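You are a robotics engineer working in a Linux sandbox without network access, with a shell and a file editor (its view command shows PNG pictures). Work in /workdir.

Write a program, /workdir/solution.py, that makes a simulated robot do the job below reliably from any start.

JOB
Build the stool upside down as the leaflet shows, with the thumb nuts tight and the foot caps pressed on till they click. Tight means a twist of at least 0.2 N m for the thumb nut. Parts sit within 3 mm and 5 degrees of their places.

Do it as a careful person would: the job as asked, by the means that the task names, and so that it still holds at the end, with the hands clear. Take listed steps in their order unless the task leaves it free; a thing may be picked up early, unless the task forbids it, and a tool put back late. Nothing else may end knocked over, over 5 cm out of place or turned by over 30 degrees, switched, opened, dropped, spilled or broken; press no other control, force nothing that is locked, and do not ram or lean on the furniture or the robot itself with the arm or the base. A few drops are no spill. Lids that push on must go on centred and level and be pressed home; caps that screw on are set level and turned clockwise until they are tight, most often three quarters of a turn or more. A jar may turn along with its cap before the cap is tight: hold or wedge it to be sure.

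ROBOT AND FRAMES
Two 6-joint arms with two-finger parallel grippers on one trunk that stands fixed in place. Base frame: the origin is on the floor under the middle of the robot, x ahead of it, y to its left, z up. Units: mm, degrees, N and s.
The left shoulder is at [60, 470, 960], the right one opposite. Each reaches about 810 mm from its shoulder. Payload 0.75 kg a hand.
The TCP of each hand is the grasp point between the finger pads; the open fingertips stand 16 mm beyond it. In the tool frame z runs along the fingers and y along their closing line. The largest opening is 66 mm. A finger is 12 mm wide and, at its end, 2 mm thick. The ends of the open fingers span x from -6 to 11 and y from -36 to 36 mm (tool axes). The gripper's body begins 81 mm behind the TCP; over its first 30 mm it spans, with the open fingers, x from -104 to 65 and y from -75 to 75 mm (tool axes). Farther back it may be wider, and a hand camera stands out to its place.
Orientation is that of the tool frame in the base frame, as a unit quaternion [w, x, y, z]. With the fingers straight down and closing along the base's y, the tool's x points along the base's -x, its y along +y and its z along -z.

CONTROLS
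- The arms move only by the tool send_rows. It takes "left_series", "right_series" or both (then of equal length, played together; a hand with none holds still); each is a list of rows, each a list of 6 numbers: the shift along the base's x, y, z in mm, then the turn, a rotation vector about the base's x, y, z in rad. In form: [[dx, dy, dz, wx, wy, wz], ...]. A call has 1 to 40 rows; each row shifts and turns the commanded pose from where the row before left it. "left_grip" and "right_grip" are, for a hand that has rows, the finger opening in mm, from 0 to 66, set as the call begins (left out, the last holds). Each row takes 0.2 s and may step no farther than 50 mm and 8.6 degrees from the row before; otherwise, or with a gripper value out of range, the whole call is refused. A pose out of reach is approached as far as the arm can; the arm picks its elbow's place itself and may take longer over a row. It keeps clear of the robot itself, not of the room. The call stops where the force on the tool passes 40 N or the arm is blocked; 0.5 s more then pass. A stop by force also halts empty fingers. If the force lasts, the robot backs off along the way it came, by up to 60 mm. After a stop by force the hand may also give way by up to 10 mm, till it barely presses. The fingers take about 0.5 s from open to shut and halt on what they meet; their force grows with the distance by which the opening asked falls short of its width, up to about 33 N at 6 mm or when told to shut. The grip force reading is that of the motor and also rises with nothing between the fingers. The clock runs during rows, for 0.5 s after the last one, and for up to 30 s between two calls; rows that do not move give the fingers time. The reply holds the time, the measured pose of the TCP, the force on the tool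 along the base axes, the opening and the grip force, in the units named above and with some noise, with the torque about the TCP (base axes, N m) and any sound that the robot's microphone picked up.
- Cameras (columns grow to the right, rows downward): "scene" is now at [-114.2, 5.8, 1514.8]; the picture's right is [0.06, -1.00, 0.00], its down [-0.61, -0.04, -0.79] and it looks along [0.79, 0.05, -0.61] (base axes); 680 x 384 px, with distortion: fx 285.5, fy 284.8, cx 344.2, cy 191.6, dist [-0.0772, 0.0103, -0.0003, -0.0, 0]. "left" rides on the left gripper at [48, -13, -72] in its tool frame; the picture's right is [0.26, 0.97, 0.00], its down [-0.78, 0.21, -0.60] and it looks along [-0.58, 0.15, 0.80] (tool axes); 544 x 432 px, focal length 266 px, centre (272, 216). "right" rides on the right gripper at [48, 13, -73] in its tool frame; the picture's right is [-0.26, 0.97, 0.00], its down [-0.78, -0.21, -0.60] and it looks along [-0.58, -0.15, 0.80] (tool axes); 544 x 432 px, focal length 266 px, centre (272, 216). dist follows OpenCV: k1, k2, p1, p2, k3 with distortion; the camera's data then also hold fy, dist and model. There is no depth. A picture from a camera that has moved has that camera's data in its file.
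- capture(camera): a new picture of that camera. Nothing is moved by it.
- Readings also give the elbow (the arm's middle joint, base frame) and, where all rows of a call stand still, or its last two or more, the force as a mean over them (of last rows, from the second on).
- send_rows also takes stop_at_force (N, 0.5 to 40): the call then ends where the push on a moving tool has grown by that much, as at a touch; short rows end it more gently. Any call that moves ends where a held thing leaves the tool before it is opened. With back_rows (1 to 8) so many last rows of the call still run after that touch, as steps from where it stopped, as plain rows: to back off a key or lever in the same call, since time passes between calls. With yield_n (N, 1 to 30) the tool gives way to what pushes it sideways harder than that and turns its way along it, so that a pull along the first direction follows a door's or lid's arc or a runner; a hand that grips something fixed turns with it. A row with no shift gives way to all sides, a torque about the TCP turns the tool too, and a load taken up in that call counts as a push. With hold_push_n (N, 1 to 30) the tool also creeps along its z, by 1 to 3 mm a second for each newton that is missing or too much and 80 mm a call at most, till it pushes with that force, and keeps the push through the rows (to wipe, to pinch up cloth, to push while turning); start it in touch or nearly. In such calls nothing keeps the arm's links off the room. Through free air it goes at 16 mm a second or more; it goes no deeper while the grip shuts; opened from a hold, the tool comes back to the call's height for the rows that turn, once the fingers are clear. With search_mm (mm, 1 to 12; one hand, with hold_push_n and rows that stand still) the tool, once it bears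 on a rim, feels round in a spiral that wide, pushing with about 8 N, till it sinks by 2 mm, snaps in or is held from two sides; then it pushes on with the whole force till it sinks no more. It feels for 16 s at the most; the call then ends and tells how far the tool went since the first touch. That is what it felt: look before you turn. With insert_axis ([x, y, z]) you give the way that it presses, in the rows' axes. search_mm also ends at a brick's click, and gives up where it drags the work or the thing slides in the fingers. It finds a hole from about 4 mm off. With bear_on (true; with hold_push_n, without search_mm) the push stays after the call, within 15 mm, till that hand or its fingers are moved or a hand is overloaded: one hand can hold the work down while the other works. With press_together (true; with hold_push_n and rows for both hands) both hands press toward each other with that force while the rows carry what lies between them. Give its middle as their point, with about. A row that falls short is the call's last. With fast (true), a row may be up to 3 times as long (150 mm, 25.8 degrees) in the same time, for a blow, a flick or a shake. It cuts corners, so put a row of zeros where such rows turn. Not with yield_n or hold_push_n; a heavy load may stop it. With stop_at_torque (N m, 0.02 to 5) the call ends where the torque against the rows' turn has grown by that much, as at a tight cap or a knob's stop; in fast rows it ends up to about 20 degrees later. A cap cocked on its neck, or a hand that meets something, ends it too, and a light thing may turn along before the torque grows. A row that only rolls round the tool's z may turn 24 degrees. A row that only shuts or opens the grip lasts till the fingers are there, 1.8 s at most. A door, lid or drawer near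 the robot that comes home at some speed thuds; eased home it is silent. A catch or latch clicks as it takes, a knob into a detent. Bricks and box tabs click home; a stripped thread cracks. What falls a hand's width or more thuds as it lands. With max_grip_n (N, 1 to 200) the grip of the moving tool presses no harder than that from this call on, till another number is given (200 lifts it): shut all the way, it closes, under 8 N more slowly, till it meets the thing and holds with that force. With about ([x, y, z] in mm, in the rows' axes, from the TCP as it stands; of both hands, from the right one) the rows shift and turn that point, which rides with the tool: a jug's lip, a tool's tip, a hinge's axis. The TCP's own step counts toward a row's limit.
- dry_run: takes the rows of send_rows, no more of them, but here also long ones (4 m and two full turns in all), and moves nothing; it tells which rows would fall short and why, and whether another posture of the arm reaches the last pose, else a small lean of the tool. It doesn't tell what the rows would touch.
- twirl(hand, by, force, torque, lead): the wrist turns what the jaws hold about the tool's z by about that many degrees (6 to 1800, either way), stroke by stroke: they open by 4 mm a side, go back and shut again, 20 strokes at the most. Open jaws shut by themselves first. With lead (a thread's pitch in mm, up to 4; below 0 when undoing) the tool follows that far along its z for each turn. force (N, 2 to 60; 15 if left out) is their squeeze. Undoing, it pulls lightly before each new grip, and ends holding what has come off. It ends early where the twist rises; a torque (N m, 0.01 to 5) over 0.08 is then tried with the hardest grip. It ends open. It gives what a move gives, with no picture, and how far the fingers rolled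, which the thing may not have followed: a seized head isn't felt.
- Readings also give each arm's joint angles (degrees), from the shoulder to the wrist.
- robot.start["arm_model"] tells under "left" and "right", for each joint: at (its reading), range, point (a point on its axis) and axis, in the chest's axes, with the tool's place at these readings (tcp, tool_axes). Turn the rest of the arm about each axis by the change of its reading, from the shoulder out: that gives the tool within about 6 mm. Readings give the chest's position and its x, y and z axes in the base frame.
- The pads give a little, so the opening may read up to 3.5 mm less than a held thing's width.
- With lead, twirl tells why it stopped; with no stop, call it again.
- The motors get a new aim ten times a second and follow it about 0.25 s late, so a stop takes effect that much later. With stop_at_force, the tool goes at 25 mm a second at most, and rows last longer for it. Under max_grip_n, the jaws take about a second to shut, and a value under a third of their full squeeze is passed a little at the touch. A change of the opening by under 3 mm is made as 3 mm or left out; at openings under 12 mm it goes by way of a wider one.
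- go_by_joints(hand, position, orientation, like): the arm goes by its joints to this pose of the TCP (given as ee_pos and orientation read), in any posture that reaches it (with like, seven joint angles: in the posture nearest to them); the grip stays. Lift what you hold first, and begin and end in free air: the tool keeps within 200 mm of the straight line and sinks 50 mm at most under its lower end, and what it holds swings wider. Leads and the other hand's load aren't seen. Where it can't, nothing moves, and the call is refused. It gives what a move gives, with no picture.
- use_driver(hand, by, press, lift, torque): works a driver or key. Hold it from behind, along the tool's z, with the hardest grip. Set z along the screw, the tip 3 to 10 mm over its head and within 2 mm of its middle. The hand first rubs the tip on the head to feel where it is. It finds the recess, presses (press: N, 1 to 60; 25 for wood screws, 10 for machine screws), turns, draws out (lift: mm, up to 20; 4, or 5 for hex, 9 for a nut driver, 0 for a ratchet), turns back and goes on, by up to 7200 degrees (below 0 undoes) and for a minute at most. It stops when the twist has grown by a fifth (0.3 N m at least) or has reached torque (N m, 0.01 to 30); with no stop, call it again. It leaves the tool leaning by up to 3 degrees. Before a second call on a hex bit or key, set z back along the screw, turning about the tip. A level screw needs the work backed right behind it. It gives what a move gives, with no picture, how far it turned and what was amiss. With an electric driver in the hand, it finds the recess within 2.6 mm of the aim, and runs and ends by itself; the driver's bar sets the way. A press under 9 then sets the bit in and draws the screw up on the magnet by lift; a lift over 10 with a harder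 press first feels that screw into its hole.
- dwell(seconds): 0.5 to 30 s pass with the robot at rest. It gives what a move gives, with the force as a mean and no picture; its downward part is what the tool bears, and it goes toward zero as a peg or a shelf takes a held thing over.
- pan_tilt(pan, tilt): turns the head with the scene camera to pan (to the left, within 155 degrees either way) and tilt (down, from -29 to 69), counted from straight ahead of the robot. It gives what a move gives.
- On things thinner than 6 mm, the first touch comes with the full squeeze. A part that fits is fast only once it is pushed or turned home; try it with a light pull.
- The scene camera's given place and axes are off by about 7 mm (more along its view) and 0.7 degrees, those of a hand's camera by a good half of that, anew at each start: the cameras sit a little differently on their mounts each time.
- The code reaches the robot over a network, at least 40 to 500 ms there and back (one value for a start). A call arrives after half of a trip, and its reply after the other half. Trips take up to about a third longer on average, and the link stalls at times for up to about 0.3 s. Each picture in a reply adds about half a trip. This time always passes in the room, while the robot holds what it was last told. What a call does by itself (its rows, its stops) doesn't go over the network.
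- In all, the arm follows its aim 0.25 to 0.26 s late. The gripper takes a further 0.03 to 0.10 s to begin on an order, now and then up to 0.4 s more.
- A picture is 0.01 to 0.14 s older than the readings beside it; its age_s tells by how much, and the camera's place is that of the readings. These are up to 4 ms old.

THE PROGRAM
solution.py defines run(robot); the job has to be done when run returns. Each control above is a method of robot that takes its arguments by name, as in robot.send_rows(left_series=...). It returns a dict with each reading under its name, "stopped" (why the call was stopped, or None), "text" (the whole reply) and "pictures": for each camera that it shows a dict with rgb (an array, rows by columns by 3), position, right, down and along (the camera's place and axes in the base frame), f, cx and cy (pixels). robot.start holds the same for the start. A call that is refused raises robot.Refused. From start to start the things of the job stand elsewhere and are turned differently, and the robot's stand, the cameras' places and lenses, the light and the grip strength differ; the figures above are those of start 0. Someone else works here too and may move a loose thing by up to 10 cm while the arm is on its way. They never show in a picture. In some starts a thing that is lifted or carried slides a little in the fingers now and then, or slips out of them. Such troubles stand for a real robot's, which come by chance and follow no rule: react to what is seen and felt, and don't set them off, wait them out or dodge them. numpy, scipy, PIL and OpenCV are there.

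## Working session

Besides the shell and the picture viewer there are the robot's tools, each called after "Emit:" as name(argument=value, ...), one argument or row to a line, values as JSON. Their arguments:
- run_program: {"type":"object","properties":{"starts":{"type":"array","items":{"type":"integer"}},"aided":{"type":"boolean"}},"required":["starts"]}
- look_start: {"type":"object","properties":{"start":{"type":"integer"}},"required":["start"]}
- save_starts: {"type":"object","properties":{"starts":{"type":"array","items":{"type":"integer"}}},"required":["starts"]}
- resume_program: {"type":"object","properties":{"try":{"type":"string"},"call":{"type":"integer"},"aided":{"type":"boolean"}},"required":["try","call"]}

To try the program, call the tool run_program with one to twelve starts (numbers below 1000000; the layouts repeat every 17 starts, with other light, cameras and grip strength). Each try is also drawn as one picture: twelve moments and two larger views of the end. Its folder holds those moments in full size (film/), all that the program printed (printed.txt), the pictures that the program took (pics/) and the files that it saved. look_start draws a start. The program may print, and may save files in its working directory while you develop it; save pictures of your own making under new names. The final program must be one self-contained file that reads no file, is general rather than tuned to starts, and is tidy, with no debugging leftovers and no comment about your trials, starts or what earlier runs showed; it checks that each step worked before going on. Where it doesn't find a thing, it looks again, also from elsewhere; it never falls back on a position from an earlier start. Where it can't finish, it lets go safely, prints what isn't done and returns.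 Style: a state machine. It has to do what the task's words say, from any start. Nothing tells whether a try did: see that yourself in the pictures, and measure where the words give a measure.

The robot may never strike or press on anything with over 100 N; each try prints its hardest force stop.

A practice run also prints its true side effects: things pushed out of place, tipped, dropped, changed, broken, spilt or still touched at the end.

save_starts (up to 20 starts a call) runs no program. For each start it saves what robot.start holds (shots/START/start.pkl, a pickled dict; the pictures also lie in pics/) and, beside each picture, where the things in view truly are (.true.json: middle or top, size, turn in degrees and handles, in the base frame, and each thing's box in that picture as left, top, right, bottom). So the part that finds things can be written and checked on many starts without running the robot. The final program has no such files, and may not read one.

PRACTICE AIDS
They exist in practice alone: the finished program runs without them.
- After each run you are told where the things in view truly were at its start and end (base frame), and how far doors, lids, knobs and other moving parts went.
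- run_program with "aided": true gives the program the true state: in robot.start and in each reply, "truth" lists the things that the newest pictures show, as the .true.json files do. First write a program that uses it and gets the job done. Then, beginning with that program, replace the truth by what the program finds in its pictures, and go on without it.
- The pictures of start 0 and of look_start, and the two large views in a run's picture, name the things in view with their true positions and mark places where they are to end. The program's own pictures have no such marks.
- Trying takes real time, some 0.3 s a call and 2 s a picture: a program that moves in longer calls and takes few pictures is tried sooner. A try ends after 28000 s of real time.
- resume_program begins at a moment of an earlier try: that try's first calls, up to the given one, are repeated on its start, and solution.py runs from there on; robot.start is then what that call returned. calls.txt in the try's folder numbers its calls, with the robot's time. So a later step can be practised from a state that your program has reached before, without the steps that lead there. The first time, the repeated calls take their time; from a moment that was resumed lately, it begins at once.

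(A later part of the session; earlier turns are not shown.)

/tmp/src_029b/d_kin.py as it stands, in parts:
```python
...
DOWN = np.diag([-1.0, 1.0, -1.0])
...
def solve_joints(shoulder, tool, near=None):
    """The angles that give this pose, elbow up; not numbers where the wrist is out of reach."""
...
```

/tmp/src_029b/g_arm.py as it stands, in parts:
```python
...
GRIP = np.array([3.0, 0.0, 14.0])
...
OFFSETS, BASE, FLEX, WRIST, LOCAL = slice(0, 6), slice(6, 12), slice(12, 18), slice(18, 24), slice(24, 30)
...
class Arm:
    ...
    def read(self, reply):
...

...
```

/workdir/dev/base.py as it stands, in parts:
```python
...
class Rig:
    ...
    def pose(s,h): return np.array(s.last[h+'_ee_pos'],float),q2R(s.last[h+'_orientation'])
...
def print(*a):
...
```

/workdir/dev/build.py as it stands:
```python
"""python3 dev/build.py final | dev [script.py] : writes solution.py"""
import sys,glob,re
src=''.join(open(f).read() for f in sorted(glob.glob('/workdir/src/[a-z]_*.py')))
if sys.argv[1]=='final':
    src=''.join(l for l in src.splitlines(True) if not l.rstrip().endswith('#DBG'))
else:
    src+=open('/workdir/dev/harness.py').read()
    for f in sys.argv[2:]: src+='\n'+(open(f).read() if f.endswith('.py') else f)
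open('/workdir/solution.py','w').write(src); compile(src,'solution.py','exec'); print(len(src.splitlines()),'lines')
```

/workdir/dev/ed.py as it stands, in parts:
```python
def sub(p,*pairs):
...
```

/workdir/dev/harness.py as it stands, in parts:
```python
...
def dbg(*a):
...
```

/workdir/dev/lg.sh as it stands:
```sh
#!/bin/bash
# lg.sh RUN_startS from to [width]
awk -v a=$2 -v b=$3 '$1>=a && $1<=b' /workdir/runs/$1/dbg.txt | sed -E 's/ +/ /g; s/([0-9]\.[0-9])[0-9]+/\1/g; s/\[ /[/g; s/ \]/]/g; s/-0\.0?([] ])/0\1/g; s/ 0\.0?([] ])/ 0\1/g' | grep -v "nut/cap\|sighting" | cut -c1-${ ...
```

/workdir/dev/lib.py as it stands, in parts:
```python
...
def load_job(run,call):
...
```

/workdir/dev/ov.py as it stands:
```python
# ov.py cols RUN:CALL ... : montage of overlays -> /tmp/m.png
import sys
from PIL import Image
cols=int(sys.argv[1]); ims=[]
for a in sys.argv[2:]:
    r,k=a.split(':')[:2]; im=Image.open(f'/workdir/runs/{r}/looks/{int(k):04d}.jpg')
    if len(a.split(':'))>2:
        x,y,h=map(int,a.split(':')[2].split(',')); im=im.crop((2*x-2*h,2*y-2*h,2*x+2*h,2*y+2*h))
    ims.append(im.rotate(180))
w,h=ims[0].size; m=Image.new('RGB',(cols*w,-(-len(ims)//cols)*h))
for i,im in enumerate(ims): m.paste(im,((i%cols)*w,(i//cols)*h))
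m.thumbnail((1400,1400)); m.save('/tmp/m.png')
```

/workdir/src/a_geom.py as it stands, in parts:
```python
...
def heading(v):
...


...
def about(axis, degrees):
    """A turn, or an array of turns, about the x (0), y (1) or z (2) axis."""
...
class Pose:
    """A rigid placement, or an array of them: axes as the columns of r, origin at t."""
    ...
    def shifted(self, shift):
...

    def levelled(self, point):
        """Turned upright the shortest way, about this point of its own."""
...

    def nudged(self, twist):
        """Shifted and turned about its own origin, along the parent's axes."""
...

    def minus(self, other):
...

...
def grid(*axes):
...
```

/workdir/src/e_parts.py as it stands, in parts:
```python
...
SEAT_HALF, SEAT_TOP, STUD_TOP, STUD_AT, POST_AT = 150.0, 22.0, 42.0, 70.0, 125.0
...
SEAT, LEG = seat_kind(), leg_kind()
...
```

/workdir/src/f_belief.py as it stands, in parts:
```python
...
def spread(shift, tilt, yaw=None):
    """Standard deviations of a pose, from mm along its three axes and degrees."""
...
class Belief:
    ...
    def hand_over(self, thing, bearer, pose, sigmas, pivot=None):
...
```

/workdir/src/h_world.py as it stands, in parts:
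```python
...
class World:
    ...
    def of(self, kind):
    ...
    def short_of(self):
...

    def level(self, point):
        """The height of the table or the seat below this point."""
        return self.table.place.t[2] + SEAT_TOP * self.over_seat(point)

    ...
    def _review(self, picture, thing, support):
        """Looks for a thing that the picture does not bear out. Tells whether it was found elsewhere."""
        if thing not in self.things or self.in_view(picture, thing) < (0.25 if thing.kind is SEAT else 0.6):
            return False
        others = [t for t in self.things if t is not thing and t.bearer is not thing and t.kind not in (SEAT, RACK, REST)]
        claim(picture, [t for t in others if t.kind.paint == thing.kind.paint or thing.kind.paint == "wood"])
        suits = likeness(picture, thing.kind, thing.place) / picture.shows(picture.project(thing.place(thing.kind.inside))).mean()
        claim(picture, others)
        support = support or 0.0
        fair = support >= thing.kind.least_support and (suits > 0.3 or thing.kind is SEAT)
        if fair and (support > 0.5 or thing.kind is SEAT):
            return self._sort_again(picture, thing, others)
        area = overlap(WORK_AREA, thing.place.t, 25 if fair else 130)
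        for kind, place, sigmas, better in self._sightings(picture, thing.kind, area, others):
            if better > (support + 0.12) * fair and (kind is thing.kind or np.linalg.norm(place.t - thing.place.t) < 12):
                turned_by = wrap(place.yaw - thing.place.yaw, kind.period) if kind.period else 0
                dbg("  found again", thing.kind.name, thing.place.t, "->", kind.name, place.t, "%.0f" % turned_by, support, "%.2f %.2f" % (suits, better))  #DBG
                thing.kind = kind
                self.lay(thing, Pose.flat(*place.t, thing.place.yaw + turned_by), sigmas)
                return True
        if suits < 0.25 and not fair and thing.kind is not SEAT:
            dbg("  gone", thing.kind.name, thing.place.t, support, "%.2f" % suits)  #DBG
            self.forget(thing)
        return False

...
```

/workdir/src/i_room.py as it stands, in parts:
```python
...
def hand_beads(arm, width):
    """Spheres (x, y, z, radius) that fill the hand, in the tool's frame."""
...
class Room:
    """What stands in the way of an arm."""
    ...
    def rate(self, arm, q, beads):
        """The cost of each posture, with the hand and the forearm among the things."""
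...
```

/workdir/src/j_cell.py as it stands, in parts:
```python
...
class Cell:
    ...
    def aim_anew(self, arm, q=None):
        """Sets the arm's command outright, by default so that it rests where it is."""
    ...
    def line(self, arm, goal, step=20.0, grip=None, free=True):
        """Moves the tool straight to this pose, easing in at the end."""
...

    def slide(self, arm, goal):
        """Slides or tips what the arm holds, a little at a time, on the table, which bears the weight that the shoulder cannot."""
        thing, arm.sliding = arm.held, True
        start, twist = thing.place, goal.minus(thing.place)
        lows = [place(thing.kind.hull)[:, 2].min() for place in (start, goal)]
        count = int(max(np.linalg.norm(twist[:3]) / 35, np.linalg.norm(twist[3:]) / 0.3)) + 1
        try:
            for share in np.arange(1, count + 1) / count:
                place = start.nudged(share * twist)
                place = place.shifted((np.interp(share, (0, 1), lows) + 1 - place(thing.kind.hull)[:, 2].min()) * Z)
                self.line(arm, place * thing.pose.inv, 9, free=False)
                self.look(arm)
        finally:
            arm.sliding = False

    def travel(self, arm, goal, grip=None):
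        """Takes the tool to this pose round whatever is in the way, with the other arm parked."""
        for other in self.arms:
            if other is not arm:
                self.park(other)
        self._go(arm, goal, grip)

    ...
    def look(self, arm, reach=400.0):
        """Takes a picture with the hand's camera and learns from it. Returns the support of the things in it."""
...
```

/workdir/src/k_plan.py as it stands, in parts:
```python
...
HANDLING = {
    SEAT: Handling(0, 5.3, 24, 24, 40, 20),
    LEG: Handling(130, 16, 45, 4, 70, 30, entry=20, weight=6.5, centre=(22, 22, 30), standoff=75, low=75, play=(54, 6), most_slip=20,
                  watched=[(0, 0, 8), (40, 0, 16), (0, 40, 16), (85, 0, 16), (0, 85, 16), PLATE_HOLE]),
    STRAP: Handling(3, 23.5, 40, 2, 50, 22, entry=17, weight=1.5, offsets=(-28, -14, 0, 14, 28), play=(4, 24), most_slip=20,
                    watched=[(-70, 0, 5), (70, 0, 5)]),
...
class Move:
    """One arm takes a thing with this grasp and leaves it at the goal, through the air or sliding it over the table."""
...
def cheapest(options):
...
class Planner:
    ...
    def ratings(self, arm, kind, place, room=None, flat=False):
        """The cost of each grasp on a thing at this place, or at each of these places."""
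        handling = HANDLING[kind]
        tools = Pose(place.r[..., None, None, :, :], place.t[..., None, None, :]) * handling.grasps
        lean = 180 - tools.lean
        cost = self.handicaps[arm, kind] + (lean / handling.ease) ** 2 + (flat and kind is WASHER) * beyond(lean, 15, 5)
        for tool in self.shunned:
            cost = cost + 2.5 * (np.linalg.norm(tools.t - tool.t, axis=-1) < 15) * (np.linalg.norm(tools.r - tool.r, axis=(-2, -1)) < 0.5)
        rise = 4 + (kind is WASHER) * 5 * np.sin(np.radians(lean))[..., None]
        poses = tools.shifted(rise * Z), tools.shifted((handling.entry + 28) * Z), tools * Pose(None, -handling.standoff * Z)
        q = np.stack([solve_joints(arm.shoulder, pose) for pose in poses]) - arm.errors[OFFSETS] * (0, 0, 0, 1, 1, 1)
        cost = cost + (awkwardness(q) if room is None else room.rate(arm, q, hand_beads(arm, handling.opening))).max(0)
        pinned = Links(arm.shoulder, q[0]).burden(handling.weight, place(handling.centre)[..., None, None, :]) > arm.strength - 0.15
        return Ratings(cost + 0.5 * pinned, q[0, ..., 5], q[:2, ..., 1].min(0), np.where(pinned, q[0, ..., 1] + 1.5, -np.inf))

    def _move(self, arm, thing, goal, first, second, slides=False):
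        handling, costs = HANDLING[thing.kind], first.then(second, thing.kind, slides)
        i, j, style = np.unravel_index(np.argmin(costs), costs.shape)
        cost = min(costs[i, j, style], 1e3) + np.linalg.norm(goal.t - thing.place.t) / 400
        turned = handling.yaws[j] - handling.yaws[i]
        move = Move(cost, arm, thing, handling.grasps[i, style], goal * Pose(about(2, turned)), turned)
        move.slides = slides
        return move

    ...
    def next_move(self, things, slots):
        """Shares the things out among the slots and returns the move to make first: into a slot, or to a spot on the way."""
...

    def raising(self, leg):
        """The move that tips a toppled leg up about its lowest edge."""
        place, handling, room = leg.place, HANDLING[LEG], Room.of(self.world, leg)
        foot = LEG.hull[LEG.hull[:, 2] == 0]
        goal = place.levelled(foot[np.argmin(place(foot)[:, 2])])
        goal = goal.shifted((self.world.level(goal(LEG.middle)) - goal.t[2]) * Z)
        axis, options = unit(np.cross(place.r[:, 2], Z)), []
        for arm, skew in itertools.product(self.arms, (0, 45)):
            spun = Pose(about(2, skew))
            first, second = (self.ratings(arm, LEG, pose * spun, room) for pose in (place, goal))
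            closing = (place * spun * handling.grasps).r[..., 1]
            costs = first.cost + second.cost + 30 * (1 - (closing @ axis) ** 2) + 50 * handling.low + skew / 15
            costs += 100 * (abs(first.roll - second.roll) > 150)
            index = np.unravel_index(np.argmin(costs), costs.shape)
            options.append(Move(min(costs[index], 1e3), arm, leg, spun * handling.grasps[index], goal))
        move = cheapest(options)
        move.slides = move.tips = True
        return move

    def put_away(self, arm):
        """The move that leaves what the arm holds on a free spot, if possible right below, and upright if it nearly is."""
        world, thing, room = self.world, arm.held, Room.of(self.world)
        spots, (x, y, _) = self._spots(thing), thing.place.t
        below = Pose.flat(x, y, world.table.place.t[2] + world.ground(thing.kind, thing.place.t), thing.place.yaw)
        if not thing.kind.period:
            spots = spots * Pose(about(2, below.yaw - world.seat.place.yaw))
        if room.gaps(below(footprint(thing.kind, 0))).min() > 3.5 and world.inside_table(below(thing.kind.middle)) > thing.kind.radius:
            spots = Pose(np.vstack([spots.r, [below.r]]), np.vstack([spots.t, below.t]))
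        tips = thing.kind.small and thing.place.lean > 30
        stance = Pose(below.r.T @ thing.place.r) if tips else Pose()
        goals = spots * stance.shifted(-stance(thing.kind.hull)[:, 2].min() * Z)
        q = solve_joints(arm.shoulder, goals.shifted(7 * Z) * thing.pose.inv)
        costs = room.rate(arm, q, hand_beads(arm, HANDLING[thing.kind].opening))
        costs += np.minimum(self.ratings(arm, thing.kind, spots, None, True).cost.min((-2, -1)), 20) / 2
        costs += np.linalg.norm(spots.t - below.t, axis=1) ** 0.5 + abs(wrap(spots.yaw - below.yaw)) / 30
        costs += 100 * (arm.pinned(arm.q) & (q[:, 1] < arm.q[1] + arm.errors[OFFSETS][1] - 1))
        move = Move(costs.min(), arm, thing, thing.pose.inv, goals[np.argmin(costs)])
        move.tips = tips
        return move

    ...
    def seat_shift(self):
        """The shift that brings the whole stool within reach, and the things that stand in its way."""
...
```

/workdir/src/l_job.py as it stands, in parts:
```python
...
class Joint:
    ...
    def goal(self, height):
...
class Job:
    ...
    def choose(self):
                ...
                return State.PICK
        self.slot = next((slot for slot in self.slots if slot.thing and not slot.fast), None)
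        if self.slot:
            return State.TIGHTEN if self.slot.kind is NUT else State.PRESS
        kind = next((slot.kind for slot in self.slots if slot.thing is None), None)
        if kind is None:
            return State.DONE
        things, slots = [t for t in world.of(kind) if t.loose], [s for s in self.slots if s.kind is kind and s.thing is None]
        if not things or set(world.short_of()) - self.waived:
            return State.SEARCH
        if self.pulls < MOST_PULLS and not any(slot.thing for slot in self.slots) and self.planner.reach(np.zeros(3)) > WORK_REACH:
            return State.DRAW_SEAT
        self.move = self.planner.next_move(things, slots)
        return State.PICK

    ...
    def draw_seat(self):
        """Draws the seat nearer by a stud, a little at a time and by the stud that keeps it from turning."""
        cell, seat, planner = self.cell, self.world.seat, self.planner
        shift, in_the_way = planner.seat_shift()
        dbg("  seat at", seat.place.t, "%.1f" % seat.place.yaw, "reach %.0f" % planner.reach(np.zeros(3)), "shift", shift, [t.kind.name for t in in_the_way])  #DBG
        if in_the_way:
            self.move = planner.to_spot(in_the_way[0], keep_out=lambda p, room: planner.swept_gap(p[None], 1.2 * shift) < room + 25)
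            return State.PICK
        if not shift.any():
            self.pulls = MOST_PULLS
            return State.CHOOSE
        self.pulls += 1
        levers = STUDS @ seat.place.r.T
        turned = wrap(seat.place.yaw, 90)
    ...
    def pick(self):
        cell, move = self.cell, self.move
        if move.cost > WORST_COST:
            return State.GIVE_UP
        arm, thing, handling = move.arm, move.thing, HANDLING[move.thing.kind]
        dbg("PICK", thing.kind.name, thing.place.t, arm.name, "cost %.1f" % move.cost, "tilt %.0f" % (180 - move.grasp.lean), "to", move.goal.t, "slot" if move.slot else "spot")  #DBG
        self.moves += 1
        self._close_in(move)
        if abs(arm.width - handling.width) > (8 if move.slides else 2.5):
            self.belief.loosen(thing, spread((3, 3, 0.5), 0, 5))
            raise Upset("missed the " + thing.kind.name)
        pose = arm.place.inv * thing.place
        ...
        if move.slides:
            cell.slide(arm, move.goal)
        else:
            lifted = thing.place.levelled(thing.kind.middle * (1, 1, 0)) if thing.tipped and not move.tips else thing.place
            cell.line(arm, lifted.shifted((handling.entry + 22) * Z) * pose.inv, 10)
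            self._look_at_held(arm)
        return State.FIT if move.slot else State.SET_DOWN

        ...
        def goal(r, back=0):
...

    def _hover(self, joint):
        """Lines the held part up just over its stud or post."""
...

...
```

Emit:
run_program(
  starts=[7,10,5,6],
  aided=true,
)

```text
start 7: the program ran to its end; ended at 332 s after 169 calls; force stops 0; side effects: none; picture: runs/030_start7/film.png
truly, at the start (base frame, mm): stool seat middle [461.0, 42.0, 761.0], turned -90.0 degrees; tie strap middle [382.0, 339.0, 756.0], turned -101.0 degrees; tie strap middle [435.0, 329.0, 756.0], turned -101.0 degrees; gold stool leg middle [595.0, 309.0, 829.0], turned -16.0 degrees; washer middle [409.0, -175.0, 759.0], turned -101.0 degrees; gold stool leg middle [686.0, 480.0, 829.0], turned 23.0 degrees; washer middle [400.0, -224.0, 759.0], turned -101.0 degrees; gold stool leg middle [692.0, -245.0, 829.0], turned -40.0 degrees; washer middle [391.0, -273.0, 759.0], turned -101.0 degrees; gold stool leg middle [514.0, -251.0, 829.0], turned 28.0 degrees; washer middle [381.0, -322.0, 759.0], turned -101.0 degrees; thumb nut middle [297.0, -295.0, 748.0], turned 44.0 degrees; foot cap middle [277.0, 97.0, 752.0], turned 86.0 degrees; thumb nut middle [271.0, 4.0, 748.0], turned 173.0 degrees; foot cap middle [511.0, 479.0, 752.0], turned 156.0 degrees; thumb nut middle [297.0, -152.0, 748.0], turned -165.0 degrees
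truly, at the end (base frame, mm): stool seat middle [438.0, 29.0, 761.0], turned -92.0 degrees; tie strap middle [382.0, 339.0, 756.0], turned -101.0 degrees; tie strap middle [435.0, 329.0, 756.0], turned -101.0 degrees; gold stool leg middle [595.0, 309.0, 829.0], turned -16.0 degrees; washer middle [409.0, -175.0, 759.0], turned -101.0 degrees; gold stool leg middle [686.0, 480.0, 829.0], turned 23.0 degrees; washer middle [400.0, -224.0, 759.0], turned -101.0 degrees; gold stool leg middle [692.0, -245.0, 829.0], turned -40.0 degrees; gold stool leg middle [281.0, -316.0, 788.0], turned -29.0 degrees; washer middle [381.0, -322.0, 759.0], turned -101.0 degrees; thumb nut middle [297.0, -295.0, 748.0], turned 44.0 degrees; foot cap middle [309.0, 263.0, 752.0], turned 60.0 degrees; thumb nut middle [338.0, -186.0, 748.0], turned 154.0 degrees; foot cap middle [511.0, 479.0, 752.0], turned 156.0 degrees; thumb nut middle [296.0, -152.0, 748.0], turned -165.0 degrees; foot cap middle [316.0, 463.0, 752.0], turned -37.0 degrees
Not done: leg, leg, leg, leg, strap, strap, washer, washer, washer, washer, nut, nut, nut, nut, cap, cap, cap, cap.

start 10: the program ran to its end; ended at 566 s after 265 calls; force stops 0; side effects: none; picture: runs/030_start10/film.png
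truly, at the start (base frame, mm): stool seat middle [501.0, 29.0, 761.0], turned -173.0 degrees; tie strap middle [413.0, 318.0, 756.0], turned -120.0 degrees; tie strap middle [460.0, 291.0, 756.0], turned -120.0 degrees; gold stool leg middle [539.0, 497.0, 829.0], turned -1.0 degrees; washer middle [358.0, -221.0, 759.0], turned -96.0 degrees; gold stool leg middle [739.0, 359.0, 829.0], turned -10.0 degrees; washer middle [353.0, -271.0, 759.0], turned -96.0 degrees; gold stool leg middle [510.0, -275.0, 829.0], turned 60.0 degrees; washer middle [348.0, -321.0, 759.0], turned -96.0 degrees; gold stool leg middle [713.0, -404.0, 829.0], turned -98.0 degrees; washer middle [343.0, -370.0, 759.0], turned -96.0 degrees; thumb nut middle [274.0, -240.0, 748.0], turned -93.0 degrees; foot cap middle [651.0, 254.0, 752.0], turned 26.0 degrees; thumb nut middle [276.0, 15.0, 748.0], turned 154.0 degrees; foot cap middle [278.0, 388.0, 752.0], turned -21.0 degrees; thumb nut middle [434.0, -406.0, 748.0], turned -56.0 degrees
truly, at the end (base frame, mm): stool seat middle [448.0, -13.0, 761.0], turned -177.0 degrees; tie strap middle [413.0, 325.0, 756.0], turned -124.0 degrees; tie strap middle [459.0, 294.0, 756.0], turned -123.0 degrees; gold stool leg middle [466.0, 350.0, 848.0], turned -32.0 degrees; washer middle [358.0, -221.0, 759.0], turned -96.0 degrees; gold stool leg middle [739.0, 359.0, 829.0], turned -10.0 degrees; washer middle [353.0, -271.0, 759.0], turned -96.0 degrees; gold stool leg middle [510.0, -275.0, 829.0], turned 60.0 degrees; washer middle [348.0, -321.0, 759.0], turned -96.0 degrees; gold stool leg middle [750.0, -458.0, 829.0], turned -98.0 degrees; washer middle [343.0, -370.0, 759.0], turned -96.0 degrees; thumb nut middle [274.0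, -240.0, 748.0], turned -93.0 degrees; foot cap middle [651.0, 254.0, 752.0], turned 26.0 degrees; thumb nut middle [343.0, 208.0, 748.0], turned 160.0 degrees; foot cap middle [278.0, 388.0, 752.0], turned -21.0 degrees; thumb nut middle [434.0, -406.0, 748.0], turned -56.0 degrees
Not done: leg, leg, leg, leg, strap, strap, washer, washer, washer, washer, nut, nut, nut, nut, cap, cap, cap, cap.

start 5: the program ran to its end; ended at 297 s after 167 calls; force stops 0; side effects: none; picture: runs/030_start5/film.png
truly, at the start (base frame, mm): stool seat middle [450.0, 100.0, 761.0], turned -90.0 degrees; tie strap middle [401.0, 431.0, 756.0], turned -79.0 degrees; tie strap middle [453.0, 442.0, 756.0], turned -79.0 degrees; gold stool leg middle [574.0, 531.0, 829.0], turned -111.0 degrees; washer middle [323.0, -159.0, 759.0], turned -84.0 degrees; gold stool leg middle [564.0, 378.0, 829.0], turned -163.0 degrees; washer middle [329.0, -209.0, 759.0], turned -84.0 degrees; gold stool leg middle [528.0, -135.0, 829.0], turned -93.0 degrees; washer middle [335.0, -259.0, 759.0], turned -84.0 degrees; gold stool leg middle [749.0, -244.0, 829.0], turned -86.0 degrees; washer middle [340.0, -308.0, 759.0], turned -84.0 degrees; thumb nut middle [265.0, 37.0, 748.0], turned -70.0 degrees; foot cap middle [336.0, 305.0, 752.0], turned -85.0 degrees; thumb nut middle [269.0, -225.0, 748.0], turned 72.0 degrees; foot cap middle [424.0, 281.0, 752.0], turned 54.0 degrees; thumb nut middle [484.0, -297.0, 748.0], turned 64.0 degrees
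truly, at the end (base frame, mm): stool seat middle [408.0, 41.0, 761.0], turned -91.0 degrees; tie strap middle [396.0, 445.0, 756.0], turned -78.0 degrees; tie strap middle [454.0, 442.0, 756.0], turned -79.0 degrees; gold stool leg middle [310.0, 195.0, 802.0], turned -71.0 degrees; washer middle [323.0, -159.0, 759.0], turned -84.0 degrees; gold stool leg middle [564.0, 378.0, 829.0], turned -163.0 degrees; washer middle [329.0, -209.0, 759.0], turned -84.0 degrees; gold stool leg middle [538.0, -225.0, 829.0], turned -171.0 degrees; washer middle [335.0, -259.0, 759.0], turned -84.0 degrees; gold stool leg middle [749.0, -244.0, 829.0], turned -86.0 degrees; washer middle [340.0, -308.0, 759.0], turned -84.0 degrees; thumb nut middle [404.0, 332.0, 748.0], turned -55.0 degrees; foot cap middle [336.0, 305.0, 752.0], turned -85.0 degrees; thumb nut middle [269.0, -225.0, 748.0], turned 72.0 degrees; foot cap middle [424.0, 281.0, 752.0], turned 54.0 degrees; thumb nut middle [484.0, -297.0, 748.0], turned 64.0 degrees
Not done: leg, leg, leg, leg, strap, strap, washer, washer, washer, washer, nut, nut, nut, nut, cap, cap, cap, cap.

start 6: the program ran to its end; ended at 224 s after 112 calls; force stops 0; side effects: none; picture: runs/030_start6/film.png
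truly, at the start (base frame, mm): stool seat middle [422.0, 26.0, 761.0], turned -2.0 degrees; tie strap middle [378.0, 300.0, 756.0], turned -90.0 degrees; tie strap middle [432.0, 300.0, 756.0], turned -90.0 degrees; gold stool leg middle [682.0, 374.0, 829.0], turned 10.0 degrees; washer middle [390.0, -225.0, 759.0], turned -90.0 degrees; gold stool leg middle [529.0, 456.0, 829.0], turned 28.0 degrees; washer middle [390.0, -275.0, 759.0], turned -90.0 degrees; gold stool leg middle [485.0, -358.0, 829.0], turned -169.0 degrees; washer middle [390.0, -325.0, 759.0], turned -90.0 degrees; gold stool leg middle [778.0, -385.0, 829.0], turned 0.0 degrees; washer middle [390.0, -375.0, 759.0], turned -90.0 degrees; thumb nut middle [545.0, -456.0, 748.0], turned -95.0 degrees; foot cap middle [536.0, 281.0, 752.0], turned 76.0 degrees; thumb nut middle [302.0, -201.0, 748.0], turned 131.0 degrees; foot cap middle [330.0, 219.0, 752.0], turned 53.0 degrees; thumb nut middle [388.0, -519.0, 748.0], turned -105.0 degrees
truly, at the end (base frame, mm): stool seat middle [422.0, 26.0, 761.0], turned -2.0 degrees; tie strap middle [374.0, 305.0, 756.0], turned -96.0 degrees; tie strap middle [424.0, 311.0, 756.0], turned -109.0 degrees; gold stool leg middle [682.0, 374.0, 829.0], turned 10.0 degrees; washer middle [390.0, -225.0, 759.0], turned -90.0 degrees; gold stool leg middle [439.0, 283.0, 812.0], turned -44.0 degrees; washer middle [390.0, -275.0, 759.0], turned -90.0 degrees; gold stool leg middle [485.0, -358.0, 829.0], turned -169.0 degrees; washer middle [390.0, -325.0, 759.0], turned -90.0 degrees; gold stool leg middle [778.0, -385.0, 829.0], turned 0.0 degrees; washer middle [390.0, -375.0, 759.0], turned -90.0 degrees; thumb nut middle [545.0, -456.0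, 748.0], turned -95.0 degrees; foot cap middle [539.0, 289.0, 752.0], turned 76.0 degrees; thumb nut middle [302.0, -201.0, 748.0], turned 131.0 degrees; foot cap middle [330.0, 219.0, 752.0], turned 53.0 degrees; thumb nut middle [388.0, -519.0, 748.0], turned -105.0 degrees
Not done: leg, leg, leg, leg, strap, strap, washer, washer, washer, washer, nut, nut, nut, nut, cap, cap, cap, cap.
```

```bash
cd /workdir; for s in 7 10 5 6; do echo "## $s"; grep -E "===|UPSET|DROPPED|sized up|PICK|gone|traces|gripped|>>" runs/030_start$s/dbg.txt | grep -v "=== \(CHOOSE\|PICK\|SET_DOWN\|REGROUP\|DRAW\)" | sed -E 's/ +/ /g; s/([0-9]\.[0-9])[0-9]+/\1/g' | cut -c1-135 | tail -28; done
```

```text
## 7
 113 196.0 traces [ 258.4 -265.7 777.8]
 115 200.4 gone washer [ 404.1 -220.2 757.8] 0.2 0.2
 117 206.0 gone nut [ 300.0 -147.2 739.7] 0.0 -0.0
 119 211.7 sized up leg 0.5 0.7 lean 90 [ 285.3 -311.4 788.1]
 119 211.7 PICK leg [ 292.8 -214.2 748.0] right cost 68.6 tilt 5 to [ 296.6 -207.2 739.7] spot
 119 211.7 UPSET PICK Upset('out of reach')
 123 217.9 PICK leg [ 292.5 -214.1 747.3] right cost 72.4 tilt 5 to [ 296.4 -207.1 739.7] spot
 123 217.9 UPSET PICK Upset('out of reach')
 127 223.7 === RECOVER cpu 19 02:59:46
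 129 231.2 traces [ 257.8 -265.6 777.6]
 135 246.8 sized up leg 0.4 0.7 lean 90 [ 284.9 -311.3 787.7]
 135 246.8 PICK leg [ 292.6 -214.0 747.7] right cost 74.4 tilt 5 to [ 296.4 -207.0 739.7] spot
 135 246.8 UPSET PICK Upset('out of reach')
 139 253.0 PICK leg [ 292.6 -214.1 747.2] right cost 77.3 tilt 5 to [ 296.4 -207.1 739.7] spot
 139 253.0 UPSET PICK Upset('out of reach')
 143 258.5 === RECOVER cpu 22 03:00:09
 145 266.1 traces [ 258.0 -265.8 777.7]
 152 286.5 sized up leg 0.4 0.6 lean 90 [ 285.3 -311.4 787.8 ]
 152 286.5 PICK leg [ 292.7 -214.2 747.6 ] right cost 78.6 tilt 5 to [ 296.6 -207.2 739.7] spot
 152 286.5 UPSET PICK Upset('out of reach')
 156 292.8 PICK leg [ 292.4 -214.3 747.1] right cost 81.2 tilt 5 to [ 296.2 -207.3 739.7] spot
 156 292.8 UPSET PICK Upset('out of reach')
 160 298.4 === RECOVER cpu 26 03:00:37
 162 307.2 traces [ 258.4 -265.6 777.7 ]
 164 311.6 gone washer [ 403.9 -219.9 757.6] 0.1 0.2
 168 323.1 sized up leg 0.4 0.7 lean 90 [ 285.5 -311.4 787.6]
 168 323.1 PICK leg [ 292.9 -214.1 747.6 ] right cost 83.7 tilt 5 to [ 296.7 -207.1 739.6] spot
 168 323.1 UPSET PICK Upset('out of reach')
## 10
 170 321.2 traces
 172 323.9 traces
 176 342.2 traces
 178 349.5 traces
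 180 352.5 traces
 182 358.8 traces [ 872.2 -122.3 743.3]
 188 368.4 gone leg [ 675.9 -357.7 737.8] 0.1 0.0
 190 371.7 sized up strap 0.1 0.3 lean 35 [ 866.8 -142.1 779.8]
 190 371.7 === SEARCH cpu 38 03:01:43
 192 376.9 === RECOVER cpu 40 03:01:47
 193 376.9 traces [436.9 264.2 743.3] [391.0 292.6 743.3] [288.0 81.8 743.3]
 199 397.2 sized up strap 0.0 0.1 lean 55 [388.0 258.9 812.1]
 205 414.8 sized up strap 0.1 0.2 lean 44 [388.7 264.4 801.3]
 211 432.8 traces [434.1 262.5 743.3] [386.6 291.0 743.3]
 213 435.2 traces
 215 439.4 traces [428.9 264.5 743.3] [393. 306.8 743.3] [439.5 138.7 743.3]
 221 455.5 traces [450.5 286.7 743.4] [402.0 305.0 743.4]
 227 469.2 sized up strap 0.1 0.1 lean 69 [382.2 259.5 804.2]
 229 475.5 traces [439.9 270.2 743.4] [298.8 111.4 767.4]
 236 495.7 traces [885.7 257.8 743.4]
 242 509.9 traces [422.0 258. 743.4]
 244 512.9 traces
 246 515.6 traces
 250 533.9 traces
 252 540.7 traces
 254 543.5 traces
 256 549.7 traces [ 872.6 -120.8 743.4 ]
 264 561.9 sized up strap 0.2 0.3 lean 35 [ 864.1 -148.1 781.8]
## 5
 0 0.0 === SURVEY cpu 0 02:57:11
 23 40.1 PICK leg [488.4 -96.3 739.1] right cost 8.8 tilt 20 to [ 474.5 -155.3 739.2 ] spot
 32 56.6 gripped leg 15.7 33.1 [-0.1 0.4 0.1 -0.1 -0.1 0.2]
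 42 70.3 PICK nut [262.9 34.1 738.4] left cost 4.8 tilt 0 to [400. 330. 738.5] spot
 50 88.3 gripped nut 24.8 33.1 [-0.5 -0.4 -1.0 -0.1 0.0 -0.1]
 61 102.2 PICK nut [289.7 -93.1 739.4] right cost 4.5 tilt 0 to [ 400. -270. 739.4] spot
 69 116.8 gripped nut 24.8 32.6 [-0.0 -0.1 0.4 -0.0 -0.1 0.3]
 90 145.4 gripped seat 5.2 32.8 [ 0.3 0.4 -0.0 0.5 0.4 -0.1]
 103 162.7 gripped seat 5.2 33.2 [ 1.0 -0.6 0.4 0.1 -0.1 0.0]
 115 180.4 gripped seat 5.2 32.7 [ 0.1 -0.1 -0.5 -0.1 -0.1 0.1]
 132 210.1 gripped seat 5.2 33.0 [-0.1 0.1 -0.7 -0.3 0.3 -0.0]
 137 217.4 PICK leg [549.1 580.5 739.4] left cost 4.8 tilt 15 to [525.0 586.6 739.4] spot
 148 244.0 gripped leg 15.7 33.1 [-0.5 0.7 -0.4 -0.1 0.6 0.3 ]
 154 263.4 DROPPED thing leg [447.3 245.3 759.5] lean 2
 154 263.4 UPSET SET_DOWN Upset('dropped on purpose')
 158 267.6 === RECOVER cpu 21 03:00:23
 160 274.8 gone cap [422.4 279.1 739.2] 0.1 -0.0
 160 274.8 traces [345.1 215.8 777.2]
 164 284.1 gone nut [402.2 330.0 738.6] 0.0 -0.0
 166 291.6 sized up leg 0.3 0.6 lean 90 [307.6 192.7 801.2]
## 6
 0 0.0 === SURVEY cpu 0 02:57:12
 23 41.1 PICK leg [503.1 406.7 739.9] left cost 4.8 tilt 15 to [498.8 408.8 739.9] spot
 32 59.4 gripped leg 15.8 26.2 [ 0.3 -0.5 0.4 0.2 0.3 0.2]
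 37 67.8 DROPPED edge leg [477.7 205.6 761.3] lean 3
 37 67.8 UPSET SET_DOWN Upset('dropped on purpose')
 41 72.0 === RECOVER cpu 10 02:58:04
 43 80.9 gone cap [527.8 286.2 739.8] 0.2 -0.1
 43 80.9 traces [455.5 211.3 777.8 ]
 49 94.4 sized up leg 0.5 0.7 lean 16 [457.8 222.4 844.1]
 49 94.4 === SEARCH cpu 13 02:58:17
 53 103.1 PICK leg [404.2 188.7 760.5 ] left cost 5.1 tilt 15 to [478.8 351.1 740.0] spot
 60 118.3 gripped leg 15.8 25.7 [-0.0 -0.5 -0.7 -0.1 0.0 -0.0]
 65 126.2 DROPPED edge leg [518.1 181.2 762.1] lean 3
 65 126.2 UPSET SET_DOWN Upset('dropped on purpose')
 69 130.4 === RECOVER cpu 17 02:58:42
 71 138.6 gone strap [418.8 297.7 754.2] 0.1 0.1
 71 138.6 traces [429.8 281.7 778.4 ]
 77 155.1 gone cap [531.4 294.2 740.5] 0.0 -0.0
 77 155.1 sized up leg 0.5 0.7 lean 82 [458.1 317.0 805.4]
 77 155.1 PICK leg [451.3 223.4 757.3] left cost 9.7 tilt 15 to [457.1 210.1 740.5] spot
 79 165.7 gone cap [322.0 224.7 740.6] 0.6 -0.0
 83 170.6 gone strap [417.0 315.8 754.6] 0.5 0.2
 84 172.8 gripped leg 15.8 25.6 [ 0.9 0.2 0.6 0.1 -0.4 -0.0]
 103 198.8 === RECOVER cpu 26 02:59:36
 105 203.3 traces [448.4 233.5 778.7]
 111 218.7 gone cap [530.6 294.3 740.7] 0.2 0.0
 111 218.7 sized up leg 0.5 0.8 lean 73 [429.9 287.6 812.8]
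```

```bash
cd /workdir; bash dev/lg.sh 030_start6 84 104 170 | grep -v "follow\|route" | head -30; python3 dev/ov.py 3 030_start6:83 030_start6:86 030_start6:90 030_start6:94 030_start6:107 030_start6:111
```

```text
 84 172.8 gripped leg 15.8 25.6 [0.9 0.2 0.6 0.1 -0.4 0]
 86 176.1 look l [-0.1 0 -0.1 0 0 0] seat 0.4 leg 0.8 stra 0.2 leg 0.6 | held 0.6 [13.6 -0.6 1.8 0 5.9 0.8]
 88 179.2 in hand 0.3 -> 0.6 [12.7 0.2 0.3 -0.1 4.9 0]
 88 179.2 look l [0.7 0 0.1 0 0.1 0] seat 0.3 leg 0.7 stra 0.4 leg 0.6 | held 0.6 [12.2 -0.1 0.3 0 4.9 0]
 90 182.5 in hand 0.3 -> 0.7 [18.0 0.6 -1.0 -0.2 7.3 0.1]
 90 182.5 look l [-0.2 0.1 0 0 0 0] seat 0.3 leg 0.8 stra 0 leg 0.6 | held 0.6 [19.5 1.1 0 -0.5 8.4 -0.1]
 92 185.5 new cap [530.6 294.4 740.6] -12 0.6
 92 185.5 in hand 0.1 -> 0.7 [19.3 -8.1 -3.3 3.5 8.7 -0.4]
 92 185.5 look l [-0.2 -0.2 -0.3 0 0 0] seat 0.3 leg 0.8 leg 0.6 cap 0.7 | held 0.6 [19.3 -8.1 -3.3 3.5 8.7 -0.4]
 94 188.6 look l [-0.2 -0.2 -0.5 0 0.0 0] seat 0.6 leg 0.6 leg 0.6 cap 0.6 | held 0.6 [4.3 -2.4 -1.7 1.2 1.9 0.5]
 94 188.6 === SET_DOWN cpu 25 02:59:27
 95 188.6 look l [0 0 -0.1 0 0 0] seat 0.6 leg 0.6 leg 0.7 cap 0.7 | held 0.6 [0.0 0 -0.1 0 0 0.1]
 96 190.9 lower [7.7 -5.0 21.3 -0.9 -1.4 0] pent [0 0 0] F [-5.4 3.8 18.6]
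 97 191.9 nudge [-7.7 5.0 -7. 0 0. 0] by [-4.5 2.9 2.] exp [-7.7 5.0 -7.4 0.6 0.9 0] got [-1.2 1.2 -0.4 -0.2 -0.2 0.3]
 97 191.9 lower [6.4 -3.8 20.9 -1.1 -1.7 0.2] pent [-1.7 1.4 -1.5] F [1.1 0.5 14.5]
 98 192.9 nudge [-6.4 3.8 -7. 0 0. 0] by [-3.5 0.8 -4.7] exp [-6.4 3.8 -7.1 0.4 0.6 0] got [-1.6 1.6 -0.7 -0.1 -0.3 0.2]
 98 192.9 lower [4.8 -2.1 20.1 -1.3 -2.0 0.5] pent [-1.7 0.7 -1.3] F [0.6 2.7 18.1]
 99 193.9 nudge [-4.8 2.1 -7. 0 0. 0] by [-2.2 0.6 -6.8] exp [-4.8 2.2 -6.9 0.2 0.4 -0.1] got [1.4 0.5 -1.4 -0.1 -0.6 0]
 99 193.9 lower [6.2 -1.5 18.7 -1.4 -2.7 0.5] pent [-5.4 1.4 -6.4] F [-0.4 3.3 20.4]
 103 198.8 look l [-0.2 0 0.0 0 0 0] seat 0.5 leg 0.7 cap 0.7
 103 198.8 === CHOOSE cpu 26 02:59:36
 103 198.8 === RECOVER cpu 26 02:59:36
```

View /tmp/m.png

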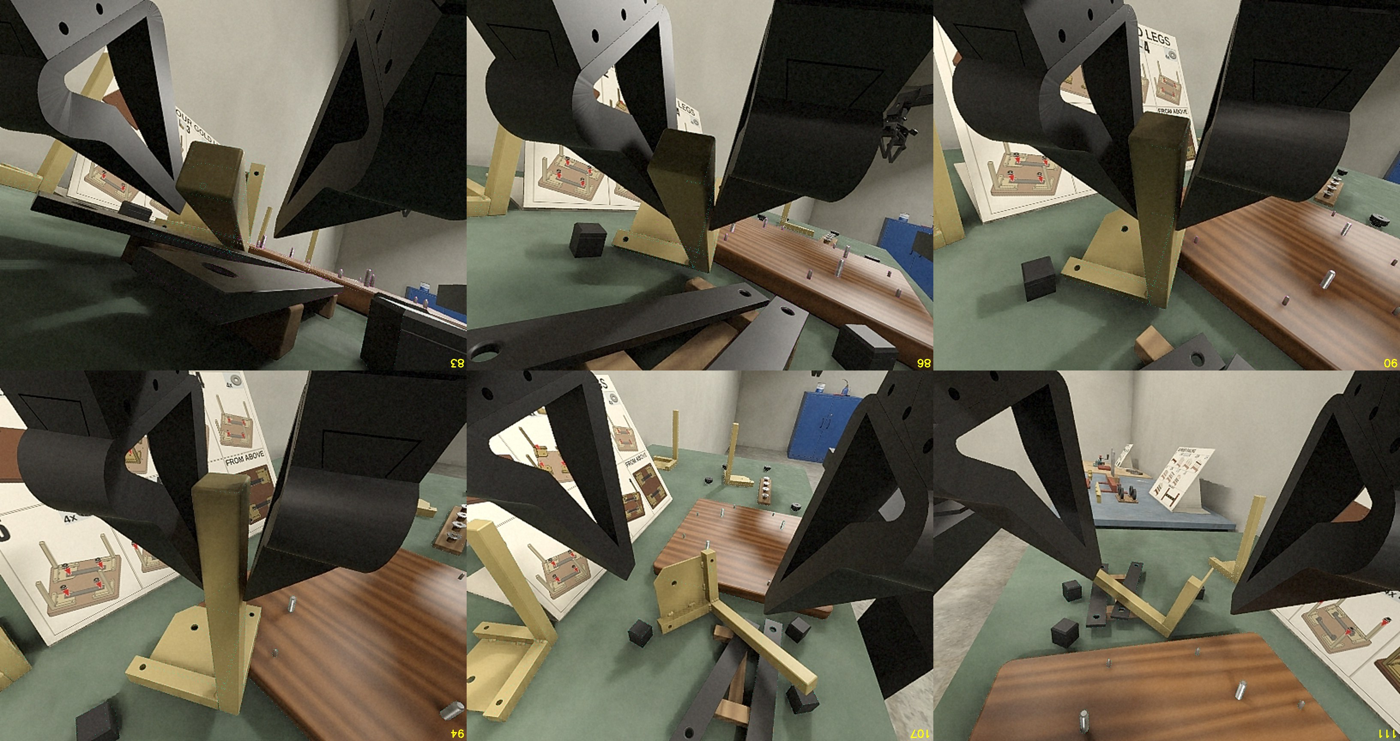

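```bash
cd /workdir; grep -E "UPSET|DROPPED|sized up|PICK |gone|RECOVER|new " runs/030_start10/dbg.txt | grep -v "=== PICK"| sed -E 's/ +/ /g; s/([0-9]\.[0-9])[0-9]+/\1/g' | cut -c1-135 | awk '$1>60' | head -40; ls runs/030_start10/views
```

```text
 91 135.1 PICK leg [494.5 458.7 738.1] left cost 4.0 tilt 0 to [494.6 461.8 738.0] spot
 104 158.5 DROPPED tilt leg [514.9 325.1 740. ] lean 36
 104 158.5 UPSET SET_DOWN Upset('dropped on purpose')
 108 162.7 === RECOVER cpu 15 02:59:09
 110 165.7 gone strap [409.9 319.6 751.9] 0.2 0.1
 110 165.7 gone strap [456.2 291.8 751.7] 0.2 0.2
 116 182.2 sized up leg 0.4 0.6 lean 1 [462.8 351.8 845.2]
 118 187.5 === RECOVER cpu 18 02:59:28
 125 207.0 sized up strap 0.1 0.1 lean 58 [386.7 263.5 807.0]
 131 220.9 sized up strap 0.0 0.1 lean 43 [389.5 270.7 799.3]
 153 274.3 sized up strap 0.1 0.2 lean 69 [382.2 260.6 805.2]
 188 368.4 gone leg [ 675.9 -357.7 737.8] 0.1 0.0
 190 371.7 sized up strap 0.1 0.3 lean 35 [ 866.8 -142.1 779.8]
 192 376.9 new leg [ 713.0 -412.5 737.8] -99 0.6
 192 376.9 === RECOVER cpu 40 03:01:47
 199 397.2 sized up strap 0.0 0.1 lean 55 [388.0 258.9 812.1]
 205 414.8 sized up strap 0.1 0.2 lean 44 [388.7 264.4 801.3]
 227 469.2 sized up strap 0.1 0.1 lean 69 [382.2 259.5 804.2]
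 264 561.9 sized up strap 0.2 0.3 lean 35 [ 864.1 -148.1 781.8]
116.pkl
125.pkl
131.pkl
135.pkl
145.pkl
153.pkl
159.pkl
166.pkl
190.pkl
199.pkl
205.pkl
209.pkl
219.pkl
227.pkl
233.pkl
240.pkl
264.pkl
```

```bash
cd /workdir; python3 dev/ov.py 3 030_start10:110 030_start10:116 030_start10:121 030_start10:123 030_start10:125 030_start10:188
```

```text
(no output)
```

View /tmp/m.png

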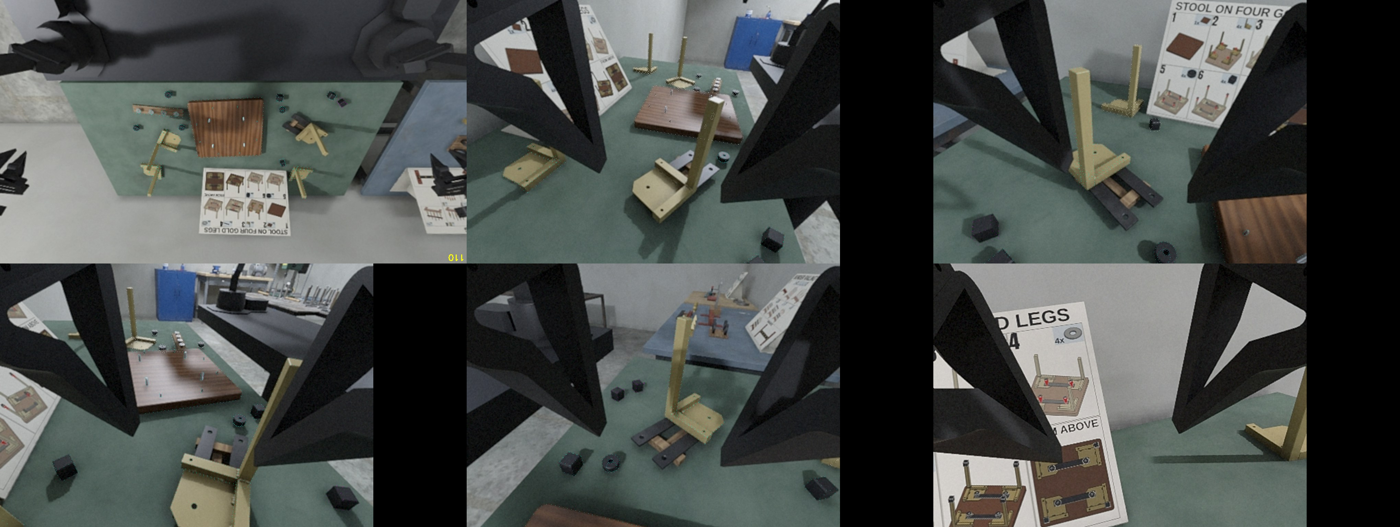

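```bash
cd /workdir; cat > /tmp/ed2.py <<'EOF'
exec(open('/workdir/dev/ed.py').read())
s=open('/workdir/src/k_plan.py').read()
a,b=s.index('    def raising(self, leg):'),s.index('    def put_away(self, arm):')
s=s[:a]+'''    def raising(self, leg):
        """The move that takes a toppled leg across its post and lifts it till it hangs upright; the post swings in the fingers."""
        place, options = leg.place, []
        yaws, tilts, rolls, heights = grid((-90, 90), range(-45, 46, 5), (-15, 0, 15), (105, 130, 150)).T
        r = about(2, heading(np.cross(place.r[:, 2], Z)) + yaws) @ about(0, rolls) @ about(1, tilts) @ DOWN
        hanging = place.levelled(70 * Z)
        hanging = hanging.shifted((self.world.table.place.t[2] + STUD_TOP + 15 - hanging.t[2]) * Z)
        takes, ends = (Pose(r, pose(heights[:, None] * Z)) * Pose(None, -GRIP) for pose in (place, hanging))
        for arm in self.arms:
            poses = takes.shifted(4 * Z), takes * Pose(None, -HANDLING[LEG].standoff * Z), ends
            q = np.stack([solve_joints(arm.shoulder, pose) for pose in poses]) - arm.errors[OFFSETS] * (0, 0, 0, 1, 1, 1)
            costs = Room.of(self.world).rate(arm, q, hand_beads(arm, HANDLING[LEG].opening)).max(0) + self._shunning(takes)
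            costs += (tilts / 30) ** 2 + (rolls / 8) ** 2 + ((heights - 130) / 25) ** 2
            options.append(Move(min(costs.min(), 1e3), arm, leg, place.inv * takes[np.argmin(costs)], hanging))
        move = cheapest(options)
        move.tips = True
        return move

'''+s[b:]
open('/workdir/src/k_plan.py','w').write(s)
sub('k_plan',
 ('''        for tool in self.shunned:
            cost = cost + 2.5 * (np.linalg.norm(tools.t - tool.t, axis=-1) < 15) * (np.linalg.norm(tools.r - tool.r, axis=(-2, -1)) < 0.5)
''','''        cost = cost + self._shunning(tools)
'''),
 ('''    def _move(self, arm, thing''','''    def _shunning(self, tools):
        """The cost of poses like those in which something went wrong."""
        return 2.5 * sum((np.linalg.norm(tools.t - tool.t, axis=-1) < 15) * (np.linalg.norm(tools.r - tool.r, axis=(-2, -1)) < 0.5)
                         for tool in self.shunned)

    def _move(self, arm, thing'''))
s=open('/workdir/src/j_cell.py').read()
a,b=s.index('    def slide(self, arm, goal):'),s.index('    def travel(self')
s=s[:a]+'''    def slide(self, arm, goal):
        """Slides what the arm holds, a little at a time, over the table, which bears the weight that the shoulder cannot."""
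        start, twist = arm.held.place, goal.minus(arm.held.place)
        count, arm.sliding = int(max(np.linalg.norm(twist[:3]) / 35, np.linalg.norm(twist[3:]) / 0.3)) + 1, True
        try:
            for step in range(1, count + 1):
                self.line(arm, start.nudged(twist * step / count).shifted(Z) * arm.held.pose.inv, 9, free=False)
                self.look(arm)
        finally:
            arm.sliding = False

'''+s[b:]
open('/workdir/src/j_cell.py','w').write(s)
sub('h_world',
 ('''        if suits < 0.25 and not fair and thing.kind is not SEAT:
''','''        if suits < 0.25 and not fair and support < 0.5 and thing.kind is not SEAT and all(t.kind.small for t in self.fallen):
'''),
 ('''    def level(self, point):''','''    def astray(self, thing):
        """Whether a leg or a strap has come to lie on something where it is in the way."""
        return not thing.kind.small and (thing.tipped or thing.bearer is self.seat or thing.kind is LEG and thing.pose.t[2] > 4)

    def level(self, point):'''))
sub('l_job',
 ('''        if not things or set(world.short_of()) - self.waived:
''','''        astray = [t for t in things if world.astray(t)]
        if not things or not astray and set(world.short_of()) - self.waived:
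'''),
 ('self.planner.next_move(things, slots)','self.planner.next_move(astray or things, slots)'),
 ('''        shift, in_the_way = planner.seat_shift()
''','''        shift, in_the_way = planner.seat_shift()
        in_the_way = [t for t in self.world.of(LEG) if self.world.astray(t)] + in_the_way
'''),
 ('> (8 if move.slides else 2.5):','> (8 if thing.kind is LEG and (move.slides or move.tips) else 2.5):'),
 ('''            cell.slide(arm, move.goal)
        else:
''','''            cell.slide(arm, move.goal)
        elif move.tips and thing.kind is LEG:
            self._raise_leg(move)
        else:
'''),
 ('''    def _hover(self, joint):''','''    def _raise_leg(self, move):
        """Lifts a toppled leg by its post till it hangs, and chooses where to stand it."""
        arm, leg = move.arm, move.thing
        held_at = move.grasp(GRIP)
        self.cell.line(arm, arm.place.shifted(move.goal(held_at) - arm.place(GRIP)), 10, free=False)
        hanging = move.goal.shifted(arm.place(GRIP) - move.goal(held_at))
        self.belief.hand_over(leg, arm, arm.place.inv * hanging, spread((2, 0.3, 2), 5), GRIP)
        arm.load_at = leg.pose(HANDLING[LEG].centre)
        self.cell.aim_anew(arm)
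        self.cell.look(arm)
        self.move = self.planner.put_away(arm)
        self.move.tips = True

    def _hover(self, joint):'''))
EOF
python3 /tmp/ed2.py; cat > /tmp/t1.py <<'EOF'
exec(open('/workdir/dev/lib.py').read())
for run in ('030_start7','030_start5','030_start6'):
    st=sorted(int(f[:-4]) for f in os.listdir(f'/workdir/runs/{run}/states'))
    job=load_job(run,st[-1]); 
    for leg in job.world.of(LEG):
        if leg.place.lean>40:
            job.planner.shunned=[]; m=job.planner.raising(leg); print(run,st[-3:],m.cost,m.arm.name,180-(leg.place*m.grasp).lean,m.grasp(GRIP),m.goal.t)
EOF
python3 /tmp/t1.py;  python3 dev/build.py dev dev/x10.py "STOP_AT=lambda job: job.upsets>=10 or _S.now>900"
```

```text
030_start7 [156, 160, 168] 3.5434027777777777 right 15.79322415135971 [  0.  -0. 130.] [ 259.48 -275.62  796.69]
030_start5 [154, 158, 166] 0.6400000000000001 left 0.0 [  0.   0. 150.] [318.32 220.16 796.24]
030_start6 [94, 103, 111] 0.0 left 1.7075472840133443e-06 [  0.  -0. 130.] [407.1  254.28 797.73]
2957 lines
```

```bash
cd /workdir; python3 dev/build.py dev dev/x10.py "STOP_AT=lambda job: job.upsets>=8 or _S.now>800"; cat > dev/ev.sh <<'EOF'
#!/bin/bash
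# ev.sh RUN_startS [from] [pattern]: main events
awk -v a=${2:-0} '$1>=a' /workdir/runs/$1/dbg.txt | grep -E "${3:-UPSET|DROPPED|sized up| PICK [a-z]|gone|=== (SEARCH|RECOVER|GIVE)|thud}" | sed -E 's/ +/ /g; s/([0-9]\.[0-9]{2})[0-9]+/\1/g; s/([0-9]{2})\.[0-9]*/\1/g; s/\[ /[/g; s/ \]/]/g; s/cpu.*//; s/Upset//' | cut -c1-120
EOF
chmod +x dev/ev.sh
```

```text
2957 lines
```

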